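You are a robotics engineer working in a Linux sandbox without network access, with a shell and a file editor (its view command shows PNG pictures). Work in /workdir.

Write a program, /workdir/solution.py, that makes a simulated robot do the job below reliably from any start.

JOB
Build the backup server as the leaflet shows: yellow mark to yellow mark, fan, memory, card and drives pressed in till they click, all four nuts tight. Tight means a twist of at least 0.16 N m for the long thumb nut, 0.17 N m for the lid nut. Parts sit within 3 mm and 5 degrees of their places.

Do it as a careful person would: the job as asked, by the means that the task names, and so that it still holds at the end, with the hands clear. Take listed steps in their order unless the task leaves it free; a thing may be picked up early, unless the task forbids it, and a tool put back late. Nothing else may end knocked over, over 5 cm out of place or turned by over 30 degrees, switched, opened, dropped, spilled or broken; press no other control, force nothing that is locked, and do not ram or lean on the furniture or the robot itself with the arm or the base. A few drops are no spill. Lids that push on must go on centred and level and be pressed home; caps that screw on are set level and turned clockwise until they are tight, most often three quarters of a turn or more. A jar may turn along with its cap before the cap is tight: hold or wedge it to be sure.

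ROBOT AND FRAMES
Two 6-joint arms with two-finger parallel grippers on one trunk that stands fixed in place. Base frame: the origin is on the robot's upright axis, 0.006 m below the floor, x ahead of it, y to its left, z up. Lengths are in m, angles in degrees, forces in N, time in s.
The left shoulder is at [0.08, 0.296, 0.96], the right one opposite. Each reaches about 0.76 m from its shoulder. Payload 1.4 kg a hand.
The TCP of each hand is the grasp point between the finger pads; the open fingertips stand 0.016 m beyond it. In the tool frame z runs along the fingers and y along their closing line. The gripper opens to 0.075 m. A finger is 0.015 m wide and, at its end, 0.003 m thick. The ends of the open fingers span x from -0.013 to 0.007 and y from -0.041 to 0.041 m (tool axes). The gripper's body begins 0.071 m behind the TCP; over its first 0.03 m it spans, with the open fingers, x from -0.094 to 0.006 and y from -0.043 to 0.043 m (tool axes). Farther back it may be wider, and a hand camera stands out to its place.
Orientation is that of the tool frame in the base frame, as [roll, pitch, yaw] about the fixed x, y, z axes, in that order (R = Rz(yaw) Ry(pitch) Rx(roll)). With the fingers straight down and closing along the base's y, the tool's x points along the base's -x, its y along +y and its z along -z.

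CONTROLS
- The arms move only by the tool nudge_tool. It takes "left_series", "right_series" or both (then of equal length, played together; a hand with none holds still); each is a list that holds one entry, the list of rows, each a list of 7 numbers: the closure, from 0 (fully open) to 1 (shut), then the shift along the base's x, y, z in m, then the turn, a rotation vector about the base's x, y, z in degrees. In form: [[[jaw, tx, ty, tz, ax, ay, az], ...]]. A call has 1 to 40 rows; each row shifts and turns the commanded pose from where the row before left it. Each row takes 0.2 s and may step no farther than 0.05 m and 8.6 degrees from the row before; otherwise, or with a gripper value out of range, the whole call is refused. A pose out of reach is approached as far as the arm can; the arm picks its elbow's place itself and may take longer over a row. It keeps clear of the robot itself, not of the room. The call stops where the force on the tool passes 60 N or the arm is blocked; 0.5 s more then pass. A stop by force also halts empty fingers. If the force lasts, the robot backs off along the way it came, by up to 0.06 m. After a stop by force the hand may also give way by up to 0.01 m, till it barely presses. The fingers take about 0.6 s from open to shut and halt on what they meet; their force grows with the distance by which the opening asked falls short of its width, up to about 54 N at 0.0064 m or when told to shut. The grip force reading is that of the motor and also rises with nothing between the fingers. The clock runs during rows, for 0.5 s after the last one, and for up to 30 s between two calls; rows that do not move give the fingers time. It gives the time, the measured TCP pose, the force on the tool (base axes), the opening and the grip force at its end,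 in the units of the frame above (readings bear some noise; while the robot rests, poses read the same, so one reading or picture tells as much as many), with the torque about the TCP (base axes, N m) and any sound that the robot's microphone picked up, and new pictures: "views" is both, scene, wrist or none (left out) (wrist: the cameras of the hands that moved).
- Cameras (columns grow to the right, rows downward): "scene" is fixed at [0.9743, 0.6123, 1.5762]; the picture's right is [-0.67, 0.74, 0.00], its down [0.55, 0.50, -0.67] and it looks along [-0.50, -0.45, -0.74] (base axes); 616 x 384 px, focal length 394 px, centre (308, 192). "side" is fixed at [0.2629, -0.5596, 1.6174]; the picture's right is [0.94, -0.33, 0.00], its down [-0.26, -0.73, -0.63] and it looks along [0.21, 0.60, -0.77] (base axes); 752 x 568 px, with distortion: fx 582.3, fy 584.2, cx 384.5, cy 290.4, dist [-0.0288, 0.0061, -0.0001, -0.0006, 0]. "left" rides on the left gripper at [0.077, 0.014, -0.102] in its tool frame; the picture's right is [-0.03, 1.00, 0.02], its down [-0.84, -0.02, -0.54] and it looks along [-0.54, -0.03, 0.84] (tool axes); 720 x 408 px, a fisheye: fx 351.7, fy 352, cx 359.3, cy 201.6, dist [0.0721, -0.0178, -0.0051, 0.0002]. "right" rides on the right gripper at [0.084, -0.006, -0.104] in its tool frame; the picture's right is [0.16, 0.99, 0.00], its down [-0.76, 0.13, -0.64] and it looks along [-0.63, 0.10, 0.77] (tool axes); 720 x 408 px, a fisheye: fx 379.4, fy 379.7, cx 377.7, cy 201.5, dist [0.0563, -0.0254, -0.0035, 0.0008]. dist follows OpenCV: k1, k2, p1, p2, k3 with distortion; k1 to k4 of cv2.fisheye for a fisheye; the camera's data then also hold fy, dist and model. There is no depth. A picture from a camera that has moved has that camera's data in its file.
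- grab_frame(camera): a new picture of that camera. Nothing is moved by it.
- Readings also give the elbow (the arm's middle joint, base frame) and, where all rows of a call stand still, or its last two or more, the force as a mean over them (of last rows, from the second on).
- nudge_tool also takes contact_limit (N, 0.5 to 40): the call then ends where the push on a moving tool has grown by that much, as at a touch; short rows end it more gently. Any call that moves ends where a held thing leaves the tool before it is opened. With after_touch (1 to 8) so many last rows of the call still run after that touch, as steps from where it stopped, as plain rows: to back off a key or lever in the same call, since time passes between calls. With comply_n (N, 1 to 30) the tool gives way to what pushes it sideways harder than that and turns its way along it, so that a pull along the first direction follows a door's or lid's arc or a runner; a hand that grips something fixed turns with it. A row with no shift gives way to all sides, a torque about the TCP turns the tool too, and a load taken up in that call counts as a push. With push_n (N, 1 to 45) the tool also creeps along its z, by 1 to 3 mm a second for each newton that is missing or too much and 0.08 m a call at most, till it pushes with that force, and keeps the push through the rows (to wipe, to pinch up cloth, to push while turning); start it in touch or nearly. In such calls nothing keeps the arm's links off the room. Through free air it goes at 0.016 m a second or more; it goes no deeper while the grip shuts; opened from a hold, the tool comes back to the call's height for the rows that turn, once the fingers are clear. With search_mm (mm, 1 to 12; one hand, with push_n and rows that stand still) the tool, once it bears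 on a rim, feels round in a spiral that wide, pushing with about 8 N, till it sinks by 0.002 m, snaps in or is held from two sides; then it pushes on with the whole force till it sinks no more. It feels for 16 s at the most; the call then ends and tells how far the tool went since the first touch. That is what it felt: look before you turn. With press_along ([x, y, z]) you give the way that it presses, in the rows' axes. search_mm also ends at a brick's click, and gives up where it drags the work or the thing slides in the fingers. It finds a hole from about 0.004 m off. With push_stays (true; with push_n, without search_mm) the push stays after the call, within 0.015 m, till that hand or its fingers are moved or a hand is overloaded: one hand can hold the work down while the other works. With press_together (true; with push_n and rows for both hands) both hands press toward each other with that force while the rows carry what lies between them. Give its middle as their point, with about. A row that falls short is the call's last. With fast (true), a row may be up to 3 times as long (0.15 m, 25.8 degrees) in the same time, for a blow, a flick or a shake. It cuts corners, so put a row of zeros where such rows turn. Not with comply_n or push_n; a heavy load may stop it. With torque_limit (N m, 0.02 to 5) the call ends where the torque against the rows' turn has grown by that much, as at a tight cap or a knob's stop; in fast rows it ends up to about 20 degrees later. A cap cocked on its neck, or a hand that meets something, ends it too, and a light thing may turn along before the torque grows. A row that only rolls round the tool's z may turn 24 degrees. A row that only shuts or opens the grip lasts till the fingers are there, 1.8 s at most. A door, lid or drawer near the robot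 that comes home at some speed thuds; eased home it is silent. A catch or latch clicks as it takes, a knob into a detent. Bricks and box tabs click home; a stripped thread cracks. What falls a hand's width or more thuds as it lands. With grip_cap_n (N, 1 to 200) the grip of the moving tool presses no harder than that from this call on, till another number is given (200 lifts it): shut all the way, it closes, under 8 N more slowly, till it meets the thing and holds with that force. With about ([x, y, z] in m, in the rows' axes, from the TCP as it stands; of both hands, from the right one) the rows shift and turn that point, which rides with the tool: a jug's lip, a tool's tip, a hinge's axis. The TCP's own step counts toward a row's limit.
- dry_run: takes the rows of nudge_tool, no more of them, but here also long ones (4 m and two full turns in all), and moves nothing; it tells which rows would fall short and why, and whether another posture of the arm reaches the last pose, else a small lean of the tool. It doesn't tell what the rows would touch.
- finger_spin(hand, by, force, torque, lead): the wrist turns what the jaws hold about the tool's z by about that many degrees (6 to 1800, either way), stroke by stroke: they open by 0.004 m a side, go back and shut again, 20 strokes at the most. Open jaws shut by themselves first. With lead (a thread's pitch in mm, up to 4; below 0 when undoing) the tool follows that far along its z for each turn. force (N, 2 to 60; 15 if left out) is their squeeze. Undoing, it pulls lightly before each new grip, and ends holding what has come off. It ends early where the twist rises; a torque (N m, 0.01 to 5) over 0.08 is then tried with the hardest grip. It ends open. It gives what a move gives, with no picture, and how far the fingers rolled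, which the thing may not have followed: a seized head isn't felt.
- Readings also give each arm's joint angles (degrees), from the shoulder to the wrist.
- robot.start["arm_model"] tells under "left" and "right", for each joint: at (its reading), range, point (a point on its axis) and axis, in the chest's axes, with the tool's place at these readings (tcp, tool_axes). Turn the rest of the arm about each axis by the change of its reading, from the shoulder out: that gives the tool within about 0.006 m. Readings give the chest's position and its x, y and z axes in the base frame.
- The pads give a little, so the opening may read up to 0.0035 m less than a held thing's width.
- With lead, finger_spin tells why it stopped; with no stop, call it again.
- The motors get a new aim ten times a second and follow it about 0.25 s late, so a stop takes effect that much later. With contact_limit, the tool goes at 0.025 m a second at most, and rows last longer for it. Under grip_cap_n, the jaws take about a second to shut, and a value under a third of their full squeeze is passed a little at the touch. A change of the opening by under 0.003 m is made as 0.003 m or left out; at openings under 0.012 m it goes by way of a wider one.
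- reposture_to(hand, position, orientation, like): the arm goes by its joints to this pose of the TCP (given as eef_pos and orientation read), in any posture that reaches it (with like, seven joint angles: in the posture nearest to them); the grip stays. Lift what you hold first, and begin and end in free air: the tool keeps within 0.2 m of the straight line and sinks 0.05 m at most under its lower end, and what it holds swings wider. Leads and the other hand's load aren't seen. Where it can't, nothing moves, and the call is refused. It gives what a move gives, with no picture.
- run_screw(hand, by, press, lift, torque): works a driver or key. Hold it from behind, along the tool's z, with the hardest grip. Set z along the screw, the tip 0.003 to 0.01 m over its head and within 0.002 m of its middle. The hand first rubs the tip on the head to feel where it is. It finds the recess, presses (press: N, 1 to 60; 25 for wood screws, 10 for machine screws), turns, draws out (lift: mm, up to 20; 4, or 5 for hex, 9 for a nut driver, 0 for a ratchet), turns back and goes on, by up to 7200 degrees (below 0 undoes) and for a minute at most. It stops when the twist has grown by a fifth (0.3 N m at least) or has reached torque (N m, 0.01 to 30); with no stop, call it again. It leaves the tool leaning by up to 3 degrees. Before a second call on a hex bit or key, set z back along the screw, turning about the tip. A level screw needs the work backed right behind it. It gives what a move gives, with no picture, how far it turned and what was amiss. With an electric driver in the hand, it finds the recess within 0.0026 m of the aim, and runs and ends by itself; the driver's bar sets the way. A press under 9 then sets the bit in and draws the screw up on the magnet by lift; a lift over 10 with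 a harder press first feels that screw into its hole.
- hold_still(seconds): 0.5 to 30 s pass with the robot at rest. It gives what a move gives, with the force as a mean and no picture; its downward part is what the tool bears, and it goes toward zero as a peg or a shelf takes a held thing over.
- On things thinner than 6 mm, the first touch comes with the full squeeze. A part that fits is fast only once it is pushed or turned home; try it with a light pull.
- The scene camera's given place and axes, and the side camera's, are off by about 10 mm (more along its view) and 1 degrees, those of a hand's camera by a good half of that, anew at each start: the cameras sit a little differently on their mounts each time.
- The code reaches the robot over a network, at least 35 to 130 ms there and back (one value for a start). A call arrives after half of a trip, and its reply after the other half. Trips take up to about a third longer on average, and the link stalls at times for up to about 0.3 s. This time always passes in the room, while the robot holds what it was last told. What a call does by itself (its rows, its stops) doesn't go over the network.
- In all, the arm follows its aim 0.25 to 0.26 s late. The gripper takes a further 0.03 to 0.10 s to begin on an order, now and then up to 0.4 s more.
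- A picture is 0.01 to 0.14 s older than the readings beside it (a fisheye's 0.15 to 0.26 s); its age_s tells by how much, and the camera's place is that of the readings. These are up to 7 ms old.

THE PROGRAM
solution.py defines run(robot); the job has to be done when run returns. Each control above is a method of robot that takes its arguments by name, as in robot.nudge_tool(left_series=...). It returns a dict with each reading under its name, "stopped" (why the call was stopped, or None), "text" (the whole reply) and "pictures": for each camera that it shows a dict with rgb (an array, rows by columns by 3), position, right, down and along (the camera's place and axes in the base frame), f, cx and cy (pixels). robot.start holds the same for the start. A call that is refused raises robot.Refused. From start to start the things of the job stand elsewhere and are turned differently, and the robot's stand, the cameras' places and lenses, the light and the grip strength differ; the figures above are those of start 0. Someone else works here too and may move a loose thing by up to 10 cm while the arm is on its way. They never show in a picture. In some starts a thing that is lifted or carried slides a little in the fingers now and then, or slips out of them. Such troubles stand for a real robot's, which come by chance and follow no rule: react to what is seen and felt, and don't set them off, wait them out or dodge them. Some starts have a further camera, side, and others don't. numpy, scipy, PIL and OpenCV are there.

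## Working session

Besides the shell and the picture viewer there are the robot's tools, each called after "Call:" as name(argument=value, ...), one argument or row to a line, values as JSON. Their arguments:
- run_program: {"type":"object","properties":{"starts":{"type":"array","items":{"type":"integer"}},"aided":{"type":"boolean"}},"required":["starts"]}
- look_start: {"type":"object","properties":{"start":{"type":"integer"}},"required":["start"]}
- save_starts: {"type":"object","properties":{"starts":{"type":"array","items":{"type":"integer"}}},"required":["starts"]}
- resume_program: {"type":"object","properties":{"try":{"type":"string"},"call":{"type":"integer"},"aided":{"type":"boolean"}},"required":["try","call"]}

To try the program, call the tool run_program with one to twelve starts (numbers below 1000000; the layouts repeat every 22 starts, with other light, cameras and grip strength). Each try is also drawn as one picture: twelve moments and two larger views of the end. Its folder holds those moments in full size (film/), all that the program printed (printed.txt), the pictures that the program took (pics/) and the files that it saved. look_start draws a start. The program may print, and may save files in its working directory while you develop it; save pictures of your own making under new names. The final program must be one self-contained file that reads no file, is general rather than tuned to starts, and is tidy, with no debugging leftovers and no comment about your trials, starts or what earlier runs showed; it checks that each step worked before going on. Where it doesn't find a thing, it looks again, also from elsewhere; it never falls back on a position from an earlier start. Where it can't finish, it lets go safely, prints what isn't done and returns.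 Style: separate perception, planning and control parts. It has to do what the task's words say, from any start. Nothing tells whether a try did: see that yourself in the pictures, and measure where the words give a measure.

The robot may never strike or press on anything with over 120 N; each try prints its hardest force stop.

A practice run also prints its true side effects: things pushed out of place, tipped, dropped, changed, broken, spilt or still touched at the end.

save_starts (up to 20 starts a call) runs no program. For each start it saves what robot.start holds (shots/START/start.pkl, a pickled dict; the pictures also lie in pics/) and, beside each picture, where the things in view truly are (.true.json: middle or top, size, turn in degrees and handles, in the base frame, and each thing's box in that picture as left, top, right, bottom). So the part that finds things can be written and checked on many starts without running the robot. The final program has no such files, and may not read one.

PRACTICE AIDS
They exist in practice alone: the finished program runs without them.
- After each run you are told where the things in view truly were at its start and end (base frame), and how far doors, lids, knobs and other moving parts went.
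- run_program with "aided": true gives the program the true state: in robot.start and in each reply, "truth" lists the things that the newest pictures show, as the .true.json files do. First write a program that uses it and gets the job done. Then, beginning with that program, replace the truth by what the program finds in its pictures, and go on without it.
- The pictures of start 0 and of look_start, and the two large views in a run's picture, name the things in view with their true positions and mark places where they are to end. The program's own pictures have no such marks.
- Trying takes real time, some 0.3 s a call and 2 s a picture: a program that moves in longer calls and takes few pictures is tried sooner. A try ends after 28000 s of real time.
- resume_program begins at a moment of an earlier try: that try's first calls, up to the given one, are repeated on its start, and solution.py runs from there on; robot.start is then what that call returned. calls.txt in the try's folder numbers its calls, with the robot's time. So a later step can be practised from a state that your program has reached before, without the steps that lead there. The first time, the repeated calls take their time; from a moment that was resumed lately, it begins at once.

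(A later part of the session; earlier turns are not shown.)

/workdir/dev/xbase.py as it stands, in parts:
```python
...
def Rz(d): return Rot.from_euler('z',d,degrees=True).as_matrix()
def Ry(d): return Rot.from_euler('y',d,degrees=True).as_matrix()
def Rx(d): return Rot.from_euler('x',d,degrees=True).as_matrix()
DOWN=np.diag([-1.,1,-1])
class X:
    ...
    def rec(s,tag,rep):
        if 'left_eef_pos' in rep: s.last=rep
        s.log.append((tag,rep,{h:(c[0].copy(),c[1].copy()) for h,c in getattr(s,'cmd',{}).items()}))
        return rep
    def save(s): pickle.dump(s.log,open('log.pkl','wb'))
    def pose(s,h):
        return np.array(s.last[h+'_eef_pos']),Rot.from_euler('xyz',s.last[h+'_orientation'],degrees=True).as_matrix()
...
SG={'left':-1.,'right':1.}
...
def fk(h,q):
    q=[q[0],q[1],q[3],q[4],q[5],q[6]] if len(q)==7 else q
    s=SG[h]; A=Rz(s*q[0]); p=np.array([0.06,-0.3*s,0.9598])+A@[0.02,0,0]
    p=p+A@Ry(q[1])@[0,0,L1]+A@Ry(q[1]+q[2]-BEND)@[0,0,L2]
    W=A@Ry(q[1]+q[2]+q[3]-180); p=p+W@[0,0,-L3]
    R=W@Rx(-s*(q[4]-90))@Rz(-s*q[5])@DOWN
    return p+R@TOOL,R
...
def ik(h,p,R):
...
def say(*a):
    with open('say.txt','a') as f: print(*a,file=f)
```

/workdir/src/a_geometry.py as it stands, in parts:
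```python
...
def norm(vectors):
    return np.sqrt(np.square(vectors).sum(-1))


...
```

View /workdir/v/a.png

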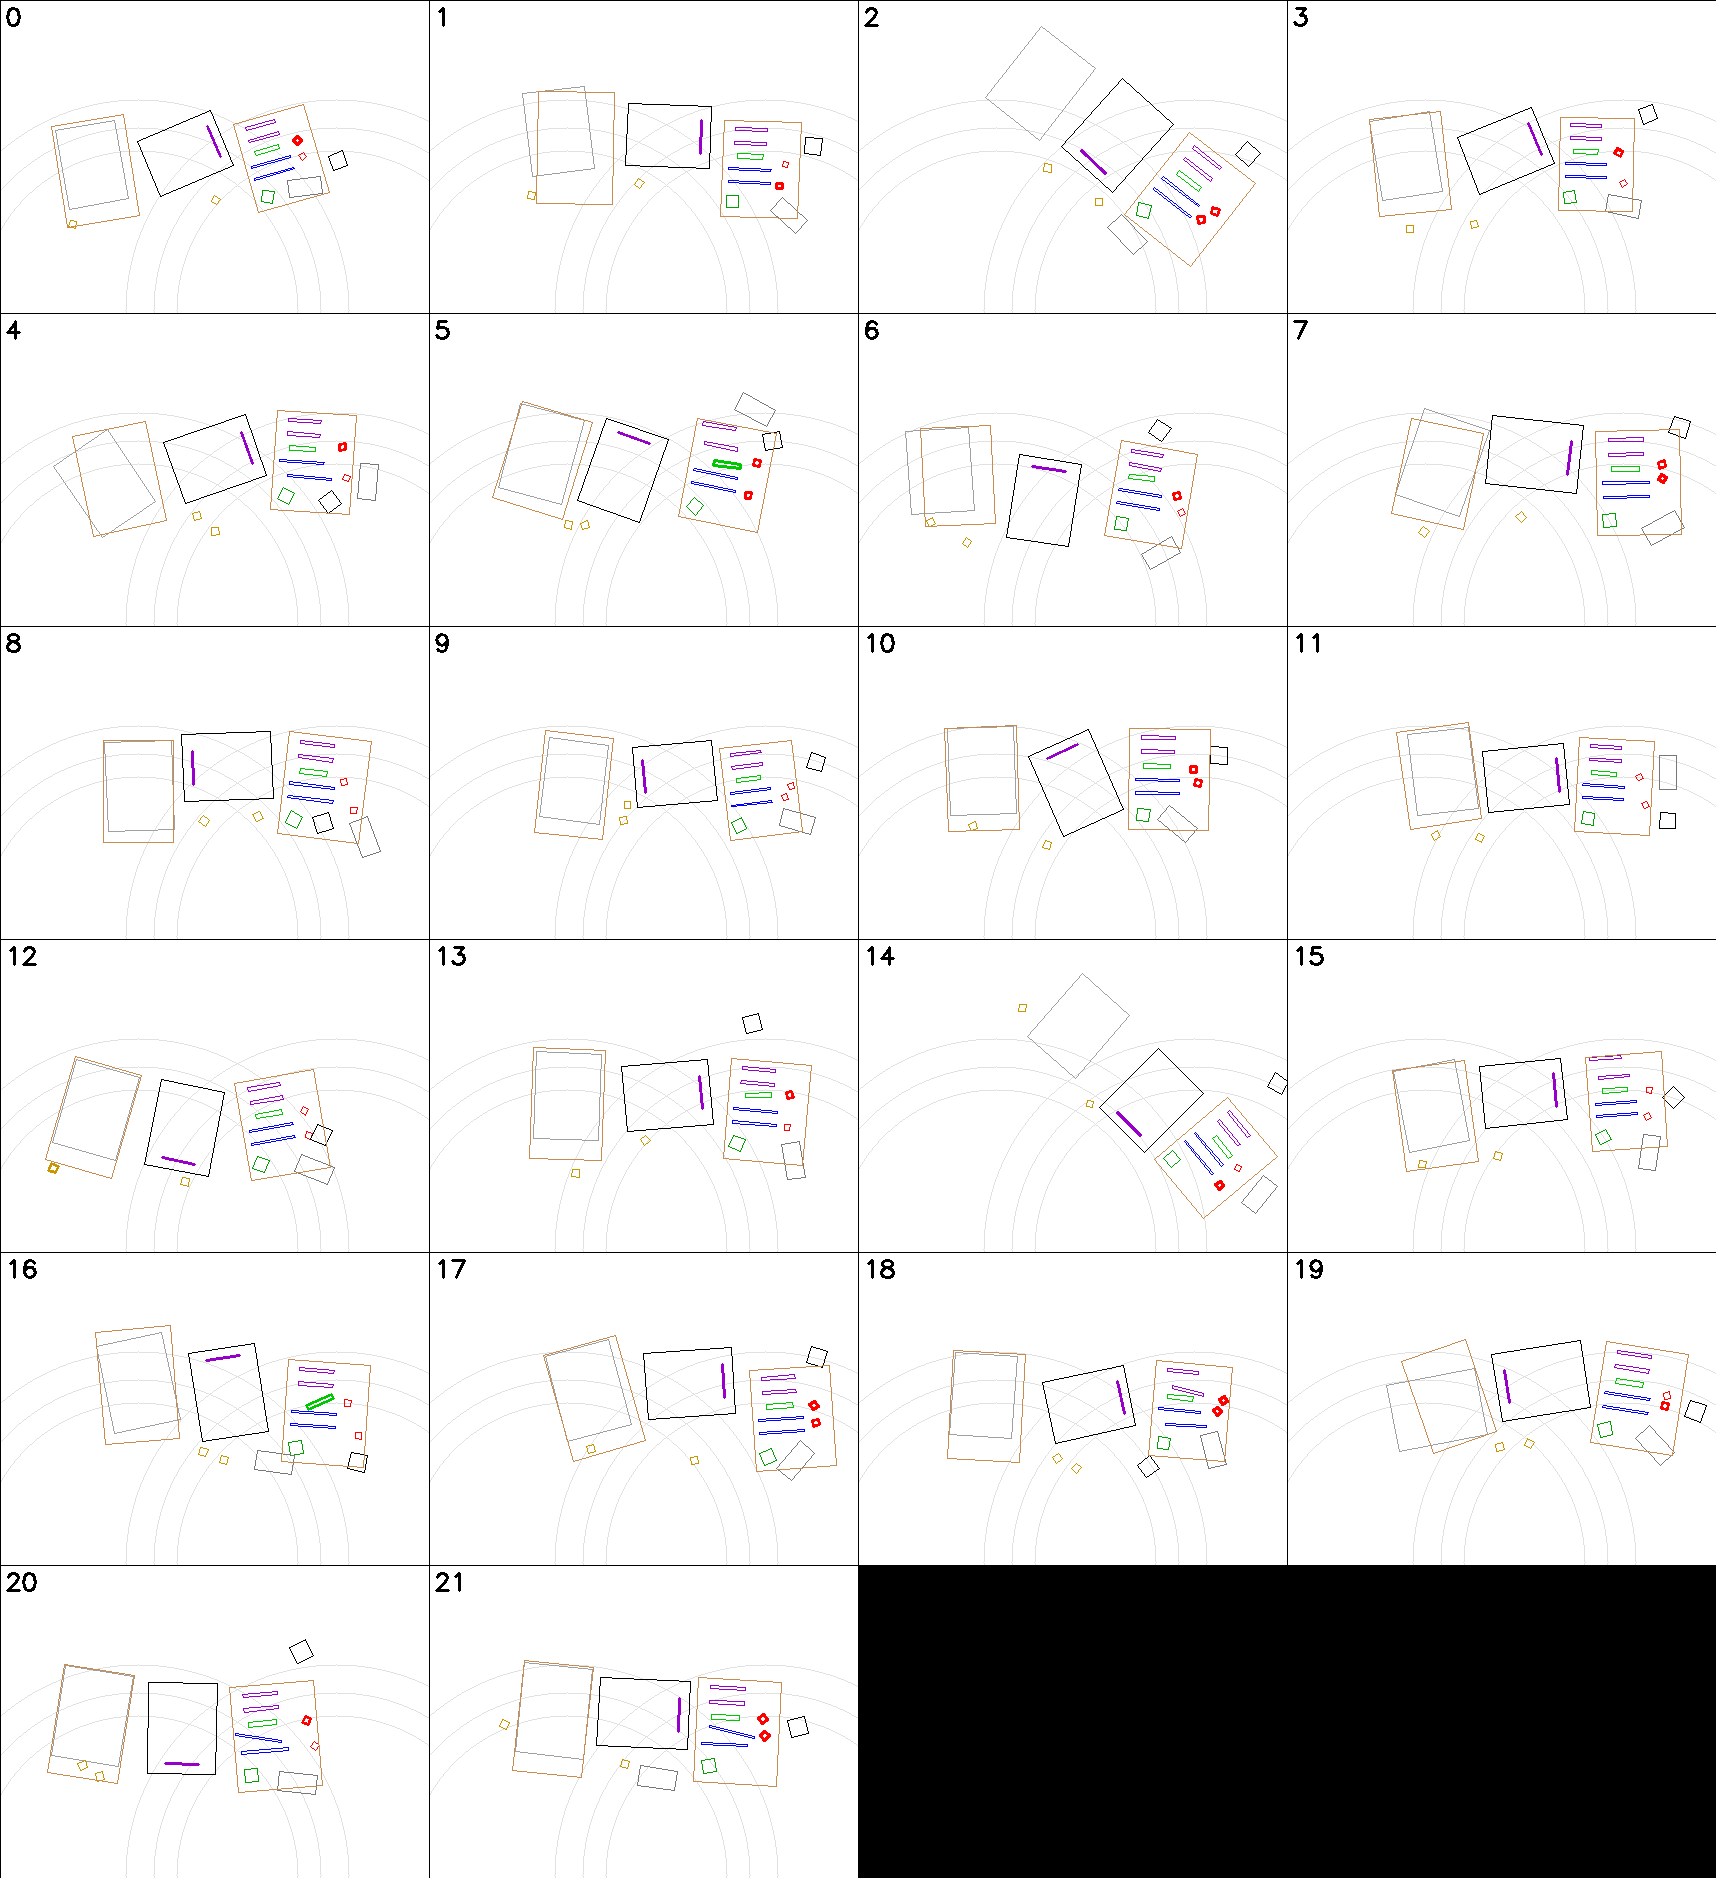

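```bash
cd /workdir; cat dev/xbase.py > solution.py; cat >> solution.py <<'E'
def both(x,T,tag,**kw):
    D={h:(np.array(p)-x.cmd[h][0],Rot.from_matrix(R@x.cmd[h][1].T).as_rotvec(degrees=True)) for h,(p,R) in T.items()}
    n=int(max(max(1,np.ceil(np.linalg.norm(dp)/.045),np.ceil(np.linalg.norm(dr)/8.3)) for dp,dr in D.values()))
    rep=x.r.nudge_tool(**{h+'_series':[[[0.]+list(map(float,dp/n))+list(map(float,dr/n))]*n+[[0.,0,0,0,0,0,0]]*(2 if kw else 0)] for h,(dp,dr) in D.items()},**kw)
    for h in T: x.cmd[h]=(np.array(T[h][0]),T[h][1])
    x.rec(tag,rep); say(tag,rep['t'],rep['stopped'],[np.round((x.pose(h)[0]-T[h][0])*1000,1) for h in T]); return rep
def polar(h,az,r,z,tilt,side,roll):
    s=SG[h]; az*=s
    return np.array([.06+r*np.cos(np.radians(az)),-.3*s+r*np.sin(np.radians(az)),z]),Rz(az)@Ry(-tilt)@Rx(s*side)@Rz(s*roll)@DOWN
SURVEY=[((-5,.30,.94,-12,0,0),(42,.33,.94,-5,0,-20)),((0,.42,.95,8,-15,80),(30,.46,.95,15,10,-90)),((0,.44,.95,10,10,-80),(20,.44,.95,10,-10,70)),
        ((20,.44,.95,10,-10,70),(5,.44,.95,10,15,-80)),((30,.46,.95,15,10,-90),(0,.42,.95,8,-15,80)),((42,.33,.94,-5,0,-20),(0,.28,.94,-12,0,0))]
def run(robot):
    x=X(robot)
    for l,r in SURVEY: both(x,{'left':polar('left',*l),'right':polar('right',*r)},'survey',views='wrist')
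    x.save()
    if int(os.getcwd().split('start')[-1])%22 in(1,3):
        H=('left','right'); T={'left':polar('left',0,.40,.9,0,0,0),'right':polar('right',0,.5,.92,15,0,50)}; both(x,T,'go')
        Q={h:ik(h,*T[h]) for h in H}
        for a in list(np.arange(0,2.01,.1))+list(np.arange(2,-.51,-.1))+[2,-2,2,-2,1,-1,1,-1,4,0,-4,0,4,0,-4,0]: both(x,{h:fk(h,Q[h]+a) for h in H},'stair')
        x.save()
if __name__=='__main__':
    for l,r in SURVEY: print(ik('left',*polar('left',*l)),ik('right',*polar('right',*r)),polar('left',*l)[0],polar('right',*r)[0])
    print(ik('left',*polar('left',0,.40,.9,0,0,0)),ik('right',*polar('right',0,.5,.92,15,0,50)))
E
python solution.py
```

```text
[-5.     27.596  82.5297 81.8743 90.      0.    ] [39.7655 27.2492 80.7903 76.9567 90.1947 17.774 ] [0.3589 0.3261 0.94  ] [ 0.3052 -0.0792  0.94  ]
[ 11.785   31.3986  75.1932  68.7025 106.3091 -67.8347] [20.2382 31.2757 75.3597 60.2423 77.6226 80.3475] [0.48 0.3  0.95] [ 0.4584 -0.07    0.95  ]
[-9.6565 32.977  71.4459 67.3943 78.4705 70.2939] [ 29.2412  34.7316  68.3026  68.6995 101.4701 -60.7134] [0.5  0.3  0.95] [ 0.4735 -0.1495  0.95  ]
[ 29.2412  34.7316  68.3026  68.6995 101.4701 -60.7134] [-6.382  34.3926 70.6833 68.1286 73.3317 68.2948] [0.4735 0.1495 0.95  ] [ 0.4983 -0.2617  0.95  ]
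[20.2382 31.2757 75.3597 60.2423 77.6226 80.3475] [ 11.785   31.3986  75.1932  68.7025 106.3091 -67.8347] [0.4584 0.07   0.95  ] [ 0.48 -0.3   0.95]
[39.7655 27.2492 80.7903 76.9567 90.1947 17.774 ] [ 0.     23.0701 89.099  79.8309 90.     -0.    ] [0.3052 0.0792 0.94  ] [ 0.34 -0.3   0.94]
[-0.     40.8021 67.3789 71.819  90.      0.    ] [  3.9812  47.6333  51.2049  66.1963  91.0296 -46.1541]
```

Call:
run_program(
  starts=[22,23,24,25,26,27,28,29,30,31,32],
  aided=true,
)

```text
start 22: the program ran to its end; ended at 18 s after 6 calls; force stops 0; side effects: none; picture: runs/006_start22/film.png
truly, at the start (base frame, m): server frame middle [0.534, 0.158, 0.797], turned -67.0 degrees; processor middle [0.404, -0.091, 0.763], turned -8.0 degrees; heat sink middle [0.432, -0.204, 0.765], turned -83.0 degrees; server lid middle [0.501, 0.441, 0.768], turned -170.0 degrees; long thumb nut middle [0.526, -0.197, 0.773], turned -53.0 degrees; long thumb nut middle [0.575, -0.182, 0.761], turned 48.0 degrees; processor fan middle [0.513, -0.304, 0.753], turned -70.0 degrees; memory module middle [0.474, -0.111, 0.768], turned -74.0 degrees; memory module middle [0.51, -0.101, 0.768], turned -74.0 degrees; network card middle [0.546, -0.09, 0.779], turned -164.0 degrees; backup drive middle [0.584, -0.08, 0.786], turned 16.0 degrees; backup drive middle [0.621, -0.069, 0.786], turned 16.0 degrees; lid nut middle [0.32, 0.5, 0.762], turned 78.0 degrees; lid nut middle [0.393, 0.066, 0.754], turned -33.0 degrees; lid board middle [0.482, 0.43, 0.75], turned -81.0 degrees; server parts board middle [0.52, -0.132, 0.759], turned -74.0 degrees
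truly, at the end (base frame, m): server frame middle [0.534, 0.158, 0.797], turned -67.0 degrees; processor middle [0.404, -0.091, 0.763], turned -8.0 degrees; heat sink middle [0.432, -0.204, 0.765], turned -83.0 degrees; server lid middle [0.501, 0.441, 0.768], turned -170.0 degrees; long thumb nut middle [0.526, -0.197, 0.773], turned -53.0 degrees; long thumb nut middle [0.575, -0.182, 0.761], turned 48.0 degrees; processor fan middle [0.513, -0.304, 0.753], turned -70.0 degrees; memory module middle [0.474, -0.111, 0.768], turned -74.0 degrees; memory module middle [0.51, -0.101, 0.768], turned -74.0 degrees; network card middle [0.546, -0.09, 0.779], turned -164.0 degrees; backup drive middle [0.584, -0.08, 0.786], turned 16.0 degrees; backup drive middle [0.621, -0.069, 0.786], turned 16.0 degrees; lid nut middle [0.32, 0.5, 0.762], turned 78.0 degrees; lid nut middle [0.393, 0.066, 0.754], turned -33.0 degrees; server parts board middle [0.52, -0.132, 0.759], turned -74.0 degrees; lid board middle [0.482, 0.43, 0.75], turned -81.0 degrees

start 23: the program ran to its end; ended at 75 s after 70 calls; force stops 0; side effects: none; picture: runs/006_start23/film.png
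truly, at the start (base frame, m): server frame middle [0.588, -0.006, 0.797], turned -92.0 degrees; processor middle [0.389, -0.2, 0.762], turned 1.0 degrees; heat sink middle [0.347, -0.371, 0.764], turned 48.0 degrees; server lid middle [0.602, 0.328, 0.767], turned 7.0 degrees; long thumb nut middle [0.436, -0.343, 0.76], turned 90.0 degrees; long thumb nut middle [0.502, -0.36, 0.772], turned 170.0 degrees; processor fan middle [0.557, -0.444, 0.751], turned -6.0 degrees; memory module middle [0.447, -0.251, 0.768], turned -92.0 degrees; memory module middle [0.486, -0.252, 0.768], turned -92.0 degrees; network card middle [0.525, -0.253, 0.779], turned 178.0 degrees; backup drive middle [0.566, -0.255, 0.786], turned -2.0 degrees; backup drive middle [0.607, -0.257, 0.786], turned -2.0 degrees; lid nut middle [0.444, 0.083, 0.752], turned 144.0 degrees; lid nut middle [0.407, 0.41, 0.752], turned 84.0 degrees; server parts board middle [0.486, -0.286, 0.758], turned -92.0 degrees; lid board middle [0.552, 0.277, 0.748], turned -91.0 degrees
truly, at the end (base frame, m): server frame middle [0.588, -0.006, 0.797], turned -92.0 degrees; processor middle [0.389, -0.2, 0.762], turned 1.0 degrees; heat sink middle [0.347, -0.371, 0.764], turned 48.0 degrees; server lid middle [0.602, 0.328, 0.767], turned 7.0 degrees; long thumb nut middle [0.436, -0.343, 0.76], turned 90.0 degrees; long thumb nut middle [0.502, -0.36, 0.772], turned 170.0 degrees; processor fan middle [0.557, -0.444, 0.751], turned -6.0 degrees; memory module middle [0.447, -0.251, 0.768], turned -92.0 degrees; memory module middle [0.486, -0.252, 0.768], turned -92.0 degrees; network card middle [0.525, -0.253, 0.779], turned 178.0 degrees; backup drive middle [0.566, -0.255, 0.786], turned -2.0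 degrees; backup drive middle [0.607, -0.257, 0.786], turned -2.0 degrees; lid nut middle [0.444, 0.083, 0.752], turned 144.0 degrees; lid nut middle [0.407, 0.41, 0.752], turned 84.0 degrees; lid board middle [0.552, 0.277, 0.748], turned -91.0 degrees; server parts board middle [0.486, -0.286, 0.758], turned -92.0 degrees

start 24: the program ran to its end; ended at 18 s after 6 calls; force stops 0; side effects: none; picture: runs/006_start24/film.png
truly, at the start (base frame, m): server frame middle [0.589, -0.066, 0.797], turned 138.0 degrees; processor middle [0.362, -0.146, 0.758], turned 169.0 degrees; heat sink middle [0.29, -0.097, 0.752], turned -136.0 degrees; server lid middle [0.748, 0.166, 0.763], turned 142.0 degrees; long thumb nut middle [0.334, -0.32, 0.756], turned 5.0 degrees; long thumb nut middle [0.358, -0.363, 0.756], turned -12.0 degrees; processor fan middle [0.533, -0.461, 0.746], turned -43.0 degrees; memory module middle [0.386, -0.232, 0.764], turned -128.0 degrees; memory module middle [0.419, -0.258, 0.764], turned -128.0 degrees; network card middle [0.453, -0.282, 0.776], turned 142.0 degrees; backup drive middle [0.487, -0.31, 0.784], turned -38.0 degrees; backup drive middle [0.522, -0.337, 0.784], turned -38.0 degrees; lid nut middle [0.491, 0.145, 0.747], turned -94.0 degrees; lid nut middle [0.388, -0.01, 0.747], turned -91.0 degrees; server parts board middle [0.396, -0.286, 0.753], turned -128.0 degrees
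truly, at the end (base frame, m): server frame middle [0.589, -0.066, 0.797], turned 138.0 degrees; processor middle [0.362, -0.146, 0.758], turned 169.0 degrees; heat sink middle [0.29, -0.097, 0.752], turned -136.0 degrees; server lid middle [0.748, 0.166, 0.763], turned 142.0 degrees; long thumb nut middle [0.334, -0.32, 0.756], turned 5.0 degrees; long thumb nut middle [0.358, -0.363, 0.756], turned -12.0 degrees; processor fan middle [0.533, -0.461, 0.746], turned -43.0 degrees; memory module middle [0.386, -0.232, 0.764], turned -128.0 degrees; memory module middle [0.419, -0.258, 0.764], turned -128.0 degrees; network card middle [0.453, -0.282, 0.776], turned 142.0 degrees; backup drive middle [0.487, -0.31, 0.784], turned -38.0 degrees; backup drive middle [0.522, -0.337, 0.784], turned -38.0 degrees; lid nut middle [0.491, 0.145, 0.747], turned -94.0 degrees; lid nut middle [0.388, -0.01, 0.747], turned -91.0 degrees; server parts board middle [0.396, -0.286, 0.753], turned -128.0 degrees

start 25: the program ran to its end; ended at 71 s after 70 calls; force stops 0; side effects: none; picture: runs/006_start25/film.png
truly, at the start (base frame, m): server frame middle [0.543, 0.057, 0.794], turned -68.0 degrees; processor middle [0.402, -0.137, 0.759], turned -172.0 degrees; heat sink middle [0.375, -0.3, 0.761], turned 79.0 degrees; server lid middle [0.527, 0.359, 0.764], turned -171.0 degrees; long thumb nut middle [0.445, -0.3, 0.769], turned 126.0 degrees; long thumb nut middle [0.538, -0.285, 0.757], turned -115.0 degrees; processor fan middle [0.654, -0.374, 0.749], turned -71.0 degrees; memory module middle [0.464, -0.185, 0.765], turned -91.0 degrees; memory module middle [0.502, -0.185, 0.765], turned -91.0 degrees; network card middle [0.54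, -0.185, 0.775], turned 179.0 degrees; backup drive middle [0.58, -0.187, 0.782], turned -1.0 degrees; backup drive middle [0.619, -0.187, 0.782], turned -1.0 degrees; lid nut middle [0.305, 0.348, 0.75], turned -91.0 degrees; lid nut middle [0.32, 0.152, 0.75], turned 14.0 degrees; lid board middle [0.502, 0.346, 0.746], turned -84.0 degrees; server parts board middle [0.502, -0.218, 0.755], turned -91.0 degrees
truly, at the end (base frame, m): server frame middle [0.543, 0.057, 0.794], turned -68.0 degrees; processor middle [0.402, -0.137, 0.759], turned -172.0 degrees; heat sink middle [0.375, -0.3, 0.761], turned 79.0 degrees; server lid middle [0.527, 0.359, 0.764], turned -171.0 degrees; long thumb nut middle [0.445, -0.3, 0.769], turned 126.0 degrees; long thumb nut middle [0.538, -0.285, 0.757], turned -115.0 degrees; processor fan middle [0.654, -0.374, 0.749], turned -71.0 degrees; memory module middle [0.464, -0.185, 0.765], turned -91.0 degrees; memory module middle [0.502, -0.185, 0.765], turned -91.0 degrees; network card middle [0.54, -0.185, 0.775], turned 179.0 degrees; backup drive middle [0.58, -0.187, 0.782], turned -1.0 degrees; backup drive middle [0.619, -0.187, 0.782], turned -1.0 degrees; lid nut middle [0.305, 0.348, 0.75], turned -91.0 degrees; lid nut middle [0.32, 0.152, 0.75], turned 14.0 degrees; lid board middle [0.502, 0.346, 0.746], turned -84.0 degrees; server parts board middle [0.502, -0.218, 0.755], turned -91.0 degrees

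start 26: the program ran to its end; ended at 18 s after 6 calls; force stops 0; side effects: none; picture: runs/006_start26/film.png
truly, at the start (base frame, m): server frame middle [0.558, 0.068, 0.803], turned -71.0 degrees; processor middle [0.445, -0.148, 0.766], turned 151.0 degrees; heat sink middle [0.489, -0.395, 0.76], turned 175.0 degrees; server lid middle [0.483, 0.402, 0.771], turned 34.0 degrees; long thumb nut middle [0.5, -0.33, 0.777], turned -113.0 degrees; long thumb nut middle [0.594, -0.317, 0.764], turned 1.0 degrees; processor fan middle [0.427, -0.28, 0.763], turned 129.0 degrees; memory module middle [0.502, -0.218, 0.772], turned -95.0 degrees; memory module middle [0.548, -0.195, 0.772], turned -94.0 degrees; network card middle [0.589, -0.197, 0.783], turned 176.0 degrees; backup drive middle [0.631, -0.2, 0.791], turned -4.0 degrees; backup drive middle [0.673, -0.203, 0.791], turned -4.0 degrees; lid nut middle [0.384, 0.122, 0.756], turned -165.0 degrees; lid nut middle [0.339, 0.068, 0.756], turned 5.0 degrees; lid board middle [0.498, 0.358, 0.752], turned -78.0 degrees; server parts board middle [0.547, -0.23, 0.762], turned -94.0 degrees
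truly, at the end (base frame, m): server frame middle [0.558, 0.068, 0.803], turned -71.0 degrees; processor middle [0.445, -0.148, 0.766], turned 151.0 degrees; heat sink middle [0.489, -0.395, 0.76], turned 175.0 degrees; server lid middle [0.483, 0.402, 0.771], turned 34.0 degrees; long thumb nut middle [0.5, -0.33, 0.777], turned -113.0 degrees; long thumb nut middle [0.594, -0.317, 0.764], turned 1.0 degrees; processor fan middle [0.427, -0.28, 0.763], turned 129.0 degrees; memory module middle [0.502, -0.218, 0.772], turned -95.0 degrees; memory module middle [0.548, -0.195, 0.772], turned -94.0 degrees; network card middle [0.589, -0.197, 0.783], turned 176.0 degrees; backup drive middle [0.631, -0.2, 0.791], turned -4.0 degrees; backup drive middle [0.673, -0.203, 0.791], turned -4.0 degrees; lid nut middle [0.384, 0.122, 0.756], turned -165.0 degrees; lid nut middle [0.339, 0.068, 0.756], turned 5.0 degrees; server parts board middle [0.547, -0.23, 0.762], turned -94.0 degrees; lid board middle [0.498, 0.358, 0.752], turned -78.0 degrees

start 27: the program ran to its end; ended at 17 s after 6 calls; force stops 0; side effects: none; picture: runs/006_start27/film.png
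truly, at the start (base frame, m): server frame middle [0.523, 0.132, 0.797], turned -19.0 degrees; processor middle [0.414, -0.086, 0.759], turned 139.0 degrees; heat sink middle [0.707, -0.268, 0.753], turned 61.0 degrees; server lid middle [0.574, 0.38, 0.765], turned 165.0 degrees; long thumb nut middle [0.448, -0.247, 0.757], turned -2.0 degrees; long thumb nut middle [0.546, -0.275, 0.757], turned -8.0 degrees; processor fan middle [0.612, -0.321, 0.757], turned 11.0 degrees; memory module middle [0.473, -0.142, 0.766], turned -101.0 degrees; memory module middle [0.512, -0.149, 0.766], turned -101.0 degrees; network card middle [0.543, -0.188, 0.762], turned -100.0 degrees; backup drive middle [0.596, -0.165, 0.784], turned -11.0 degrees; backup drive middle [0.657, -0.16, 0.784], turned -9.0 degrees; lid nut middle [0.358, 0.297, 0.749], turned -99.0 degrees; lid nut middle [0.357, 0.247, 0.749], turned -160.0 degrees; lid board middle [0.554, 0.376, 0.745], turned -107.0 degrees; server parts board middle [0.508, -0.184, 0.755], turned -101.0 degrees
truly, at the end (base frame, m): server frame middle [0.523, 0.132, 0.797], turned -19.0 degrees; processor middle [0.414, -0.086, 0.759], turned 139.0 degrees; heat sink middle [0.707, -0.268, 0.753], turned 61.0 degrees; server lid middle [0.574, 0.38, 0.765], turned 165.0 degrees; long thumb nut middle [0.448, -0.247, 0.757], turned -2.0 degrees; long thumb nut middle [0.546, -0.275, 0.757], turned -8.0 degrees; processor fan middle [0.612, -0.321, 0.757], turned 11.0 degrees; memory module middle [0.473, -0.142, 0.766], turned -101.0 degrees; memory module middle [0.512, -0.149, 0.766], turned -101.0 degrees; network card middle [0.543, -0.188, 0.762], turned -100.0 degrees; backup drive middle [0.596, -0.165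, 0.784], turned -11.0 degrees; backup drive middle [0.657, -0.16, 0.784], turned -9.0 degrees; lid nut middle [0.358, 0.297, 0.749], turned -99.0 degrees; lid nut middle [0.357, 0.247, 0.749], turned -160.0 degrees; server parts board middle [0.508, -0.184, 0.755], turned -101.0 degrees; lid board middle [0.554, 0.376, 0.745], turned -107.0 degrees

start 28: the program ran to its end; ended at 18 s after 6 calls; force stops 0; side effects: none; picture: runs/006_start28/film.png
truly, at the start (base frame, m): server frame middle [0.431, 0.157, 0.79], turned -9.0 degrees; processor middle [0.361, -0.078, 0.754], turned -8.0 degrees; heat sink middle [0.272, -0.198, 0.754], turned -60.0 degrees; server lid middle [0.521, 0.471, 0.76], turned -176.0 degrees; long thumb nut middle [0.395, -0.26, 0.765], turned 125.0 degrees; long thumb nut middle [0.446, -0.247, 0.752], turned 5.0 degrees; processor fan middle [0.644, -0.195, 0.744], turned -125.0 degrees; memory module middle [0.415, -0.129, 0.76], turned -100.0 degrees; memory module middle [0.454, -0.135, 0.76], turned -100.0 degrees; network card middle [0.501, -0.14, 0.771], turned 175.0 degrees; backup drive middle [0.534, -0.15, 0.778], turned -10.0 degrees; backup drive middle [0.574, -0.157, 0.778], turned -10.0 degrees; lid nut middle [0.368, 0.499, 0.753], turned 29.0 degrees; lid nut middle [0.306, 0.39, 0.745], turned -35.0 degrees; server parts board middle [0.449, -0.169, 0.75], turned -100.0 degrees; lid board middle [0.506, 0.417, 0.741], turned -87.0 degrees
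truly, at the end (base frame, m): server frame middle [0.431, 0.157, 0.79], turned -9.0 degrees; processor middle [0.361, -0.078, 0.754], turned -8.0 degrees; heat sink middle [0.272, -0.198, 0.754], turned -60.0 degrees; server lid middle [0.521, 0.471, 0.76], turned -176.0 degrees; long thumb nut middle [0.395, -0.26, 0.765], turned 125.0 degrees; long thumb nut middle [0.446, -0.247, 0.752], turned 5.0 degrees; processor fan middle [0.644, -0.195, 0.744], turned -125.0 degrees; memory module middle [0.415, -0.129, 0.76], turned -100.0 degrees; memory module middle [0.454, -0.135, 0.76], turned -100.0 degrees; network card middle [0.501, -0.14, 0.771], turned 175.0 degrees; backup drive middle [0.534, -0.15, 0.778], turned -10.0 degrees; backup drive middle [0.574, -0.157, 0.778], turned -10.0 degrees; lid nut middle [0.368, 0.499, 0.753], turned 29.0 degrees; lid nut middle [0.306, 0.39, 0.745], turned -35.0 degrees; server parts board middle [0.449, -0.169, 0.75], turned -100.0 degrees; lid board middle [0.506, 0.417, 0.741], turned -87.0 degrees

start 29: the program ran to its end; ended at 18 s after 6 calls; force stops 0; side effects: none; picture: runs/006_start29/film.png
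truly, at the start (base frame, m): server frame middle [0.571, -0.03, 0.795], turned -96.0 degrees; processor middle [0.372, -0.258, 0.756], turned 4.0 degrees; heat sink middle [0.349, -0.419, 0.758], turned -61.0 degrees; server lid middle [0.547, 0.249, 0.76], turned 161.0 degrees; long thumb nut middle [0.541, -0.416, 0.753], turned 103.0 degrees; long thumb nut middle [0.499, -0.418, 0.753], turned 149.0 degrees; processor fan middle [0.654, -0.47, 0.751], turned -108.0 degrees; memory module middle [0.443, -0.309, 0.762], turned -89.0 degrees; memory module middle [0.486, -0.308, 0.762], turned -89.0 degrees; network card middle [0.526, -0.307, 0.774], turned -179.0 degrees; backup drive middle [0.571, -0.307, 0.782], turned 1.0 degrees; backup drive middle [0.616, -0.306, 0.782], turned 1.0 degrees; lid nut middle [0.336, 0.304, 0.745], turned 49.0 degrees; lid nut middle [0.382, 0.01, 0.745], turned -136.0 degrees; server parts board middle [0.485, -0.345, 0.751], turned -89.0 degrees; lid board middle [0.513, 0.264, 0.74], turned -102.0 degrees
truly, at the end (base frame, m): server frame middle [0.571, -0.03, 0.795], turned -96.0 degrees; processor middle [0.372, -0.258, 0.756], turned 4.0 degrees; heat sink middle [0.349, -0.419, 0.758], turned -61.0 degrees; server lid middle [0.547, 0.249, 0.76], turned 161.0 degrees; long thumb nut middle [0.541, -0.416, 0.753], turned 103.0 degrees; long thumb nut middle [0.499, -0.418, 0.753], turned 149.0 degrees; processor fan middle [0.654, -0.47, 0.751], turned -108.0 degrees; memory module middle [0.443, -0.309, 0.762], turned -89.0 degrees; memory module middle [0.486, -0.308, 0.762], turned -89.0 degrees; network card middle [0.526, -0.307, 0.774], turned -179.0 degrees; backup drive middle [0.571, -0.307, 0.782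], turned 1.0 degrees; backup drive middle [0.616, -0.306, 0.782], turned 1.0 degrees; lid nut middle [0.336, 0.304, 0.745], turned 49.0 degrees; lid nut middle [0.382, 0.01, 0.745], turned -136.0 degrees; server parts board middle [0.485, -0.345, 0.751], turned -89.0 degrees; lid board middle [0.513, 0.264, 0.74], turned -102.0 degrees

start 30: the program ran to its end; ended at 18 s after 6 calls; force stops 0; side effects: none; picture: runs/006_start30/film.png
truly, at the start (base frame, m): server frame middle [0.573, 0.031, 0.788], turned 92.0 degrees; processor middle [0.413, -0.171, 0.75], turned -29.0 degrees; heat sink middle [0.36, -0.387, 0.749], turned -160.0 degrees; server lid middle [0.515, 0.296, 0.755], turned -178.0 degrees; long thumb nut middle [0.441, -0.352, 0.761], turned -92.0 degrees; long thumb nut middle [0.528, -0.323, 0.761], turned 12.0 degrees; processor fan middle [0.403, -0.258, 0.747], turned -73.0 degrees; memory module middle [0.475, -0.221, 0.756], turned -97.0 degrees; memory module middle [0.516, -0.226, 0.756], turned -97.0 degrees; network card middle [0.556, -0.23, 0.768], turned 173.0 degrees; backup drive middle [0.599, -0.237, 0.775], turned -7.0 degrees; backup drive middle [0.642, -0.242, 0.775], turned -7.0 degrees; lid nut middle [0.409, 0.101, 0.74], turned -36.0 degrees; lid nut middle [0.423, -0.062, 0.74], turned 116.0 degrees; lid board middle [0.498, 0.3, 0.735], turned -90.0 degrees; server parts board middle [0.51, -0.262, 0.745], turned -97.0 degrees
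truly, at the end (base frame, m): server frame middle [0.573, 0.031, 0.788], turned 92.0 degrees; processor middle [0.413, -0.171, 0.75], turned -29.0 degrees; heat sink middle [0.36, -0.387, 0.749], turned -160.0 degrees; server lid middle [0.515, 0.296, 0.755], turned -178.0 degrees; long thumb nut middle [0.441, -0.352, 0.761], turned -92.0 degrees; long thumb nut middle [0.528, -0.323, 0.761], turned 12.0 degrees; processor fan middle [0.403, -0.258, 0.747], turned -73.0 degrees; memory module middle [0.475, -0.221, 0.756], turned -97.0 degrees; memory module middle [0.516, -0.226, 0.756], turned -97.0 degrees; network card middle [0.556, -0.23, 0.768], turned 173.0 degrees; backup drive middle [0.599, -0.237, 0.775], turned -7.0 degrees; backup drive middle [0.642, -0.242, 0.775], turned -7.0 degrees; lid nut middle [0.409, 0.101, 0.74], turned -36.0 degrees; lid nut middle [0.423, -0.062, 0.74], turned 116.0 degrees; server parts board middle [0.51, -0.262, 0.745], turned -97.0 degrees; lid board middle [0.498, 0.3, 0.735], turned -90.0 degrees

start 31: the program ran to its end; ended at 18 s after 6 calls; force stops 0; side effects: none; picture: runs/006_start31/film.png
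truly, at the start (base frame, m): server frame middle [0.552, -0.025, 0.792], turned 95.0 degrees; processor middle [0.395, -0.219, 0.758], turned 26.0 degrees; heat sink middle [0.407, -0.396, 0.76], turned 74.0 degrees; server lid middle [0.53, 0.28, 0.763], turned -7.0 degrees; long thumb nut middle [0.481, -0.358, 0.768], turned -72.0 degrees; long thumb nut middle [0.515, -0.378, 0.768], turned -165.0 degrees; processor fan middle [0.587, -0.453, 0.748], turned 73.0 degrees; memory module middle [0.462, -0.258, 0.764], turned -83.0 degrees; memory module middle [0.499, -0.253, 0.764], turned -83.0 degrees; network card middle [0.536, -0.248, 0.774], turned -173.0 degrees; backup drive middle [0.575, -0.244, 0.781], turned 7.0 degrees; backup drive middle [0.614, -0.239, 0.781], turned 7.0 degrees; lid nut middle [0.458, 0.119, 0.749], turned -180.0 degrees; lid nut middle [0.411, 0.131, 0.749], turned -82.0 degrees; lid board middle [0.517, 0.28, 0.745], turned -96.0 degrees; server parts board middle [0.504, -0.285, 0.754], turned -83.0 degrees
truly, at the end (base frame, m): server frame middle [0.552, -0.025, 0.792], turned 95.0 degrees; processor middle [0.395, -0.219, 0.758], turned 26.0 degrees; heat sink middle [0.407, -0.396, 0.76], turned 74.0 degrees; server lid middle [0.53, 0.28, 0.763], turned -7.0 degrees; long thumb nut middle [0.481, -0.358, 0.768], turned -72.0 degrees; long thumb nut middle [0.515, -0.378, 0.768], turned -165.0 degrees; processor fan middle [0.587, -0.453, 0.748], turned 73.0 degrees; memory module middle [0.462, -0.258, 0.764], turned -83.0 degrees; memory module middle [0.499, -0.253, 0.764], turned -83.0 degrees; network card middle [0.536, -0.248, 0.774], turned -173.0 degrees; backup drive middle [0.575, -0.244, 0.781],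 turned 7.0 degrees; backup drive middle [0.614, -0.239, 0.781], turned 7.0 degrees; lid nut middle [0.458, 0.119, 0.749], turned -180.0 degrees; lid nut middle [0.411, 0.131, 0.749], turned -82.0 degrees; server parts board middle [0.504, -0.285, 0.754], turned -83.0 degrees; lid board middle [0.517, 0.28, 0.745], turned -96.0 degrees

start 32: the program ran to its end; ended at 18 s after 6 calls; force stops 0; side effects: none; picture: runs/006_start32/film.png
truly, at the start (base frame, m): server frame middle [0.525, 0.059, 0.805], turned 24.0 degrees; processor middle [0.427, -0.144, 0.768], turned -6.0 degrees; heat sink middle [0.4, -0.249, 0.77], turned 50.0 degrees; server lid middle [0.561, 0.344, 0.772], turned -178.0 degrees; long thumb nut middle [0.525, -0.31, 0.766], turned 84.0 degrees; long thumb nut middle [0.565, -0.297, 0.766], turned 85.0 degrees; processor fan middle [0.608, -0.374, 0.757], turned -2.0 degrees; memory module middle [0.493, -0.187, 0.774], turned -91.0 degrees; memory module middle [0.534, -0.188, 0.774], turned -91.0 degrees; network card middle [0.575, -0.187, 0.786], turned 179.0 degrees; backup drive middle [0.619, -0.189, 0.793], turned -1.0 degrees; backup drive middle [0.661, -0.19, 0.793], turned -1.0 degrees; lid nut middle [0.336, 0.146, 0.758], turned 72.0 degrees; lid nut middle [0.393, 0.371, 0.766], turned 21.0 degrees; lid board middle [0.537, 0.344, 0.753], turned -88.0 degrees; server parts board middle [0.535, -0.223, 0.764], turned -91.0 degrees
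truly, at the end (base frame, m): server frame middle [0.525, 0.059, 0.805], turned 24.0 degrees; processor middle [0.427, -0.144, 0.768], turned -6.0 degrees; heat sink middle [0.4, -0.249, 0.77], turned 50.0 degrees; server lid middle [0.561, 0.344, 0.772], turned -178.0 degrees; long thumb nut middle [0.525, -0.31, 0.766], turned 84.0 degrees; long thumb nut middle [0.565, -0.297, 0.766], turned 85.0 degrees; processor fan middle [0.608, -0.374, 0.757], turned -2.0 degrees; memory module middle [0.493, -0.187, 0.774], turned -91.0 degrees; memory module middle [0.534, -0.188, 0.774], turned -91.0 degrees; network card middle [0.575, -0.187, 0.786], turned 179.0 degrees; backup drive middle [0.619, -0.189, 0.793], turned -1.0 degrees; backup drive middle [0.661, -0.19, 0.793], turned -1.0 degrees; lid nut middle [0.336, 0.146, 0.758], turned 72.0 degrees; lid nut middle [0.393, 0.371, 0.766], turned 21.0 degrees; server parts board middle [0.535, -0.223, 0.764], turned -91.0 degrees; lid board middle [0.537, 0.344, 0.753], turned -88.0 degrees
```

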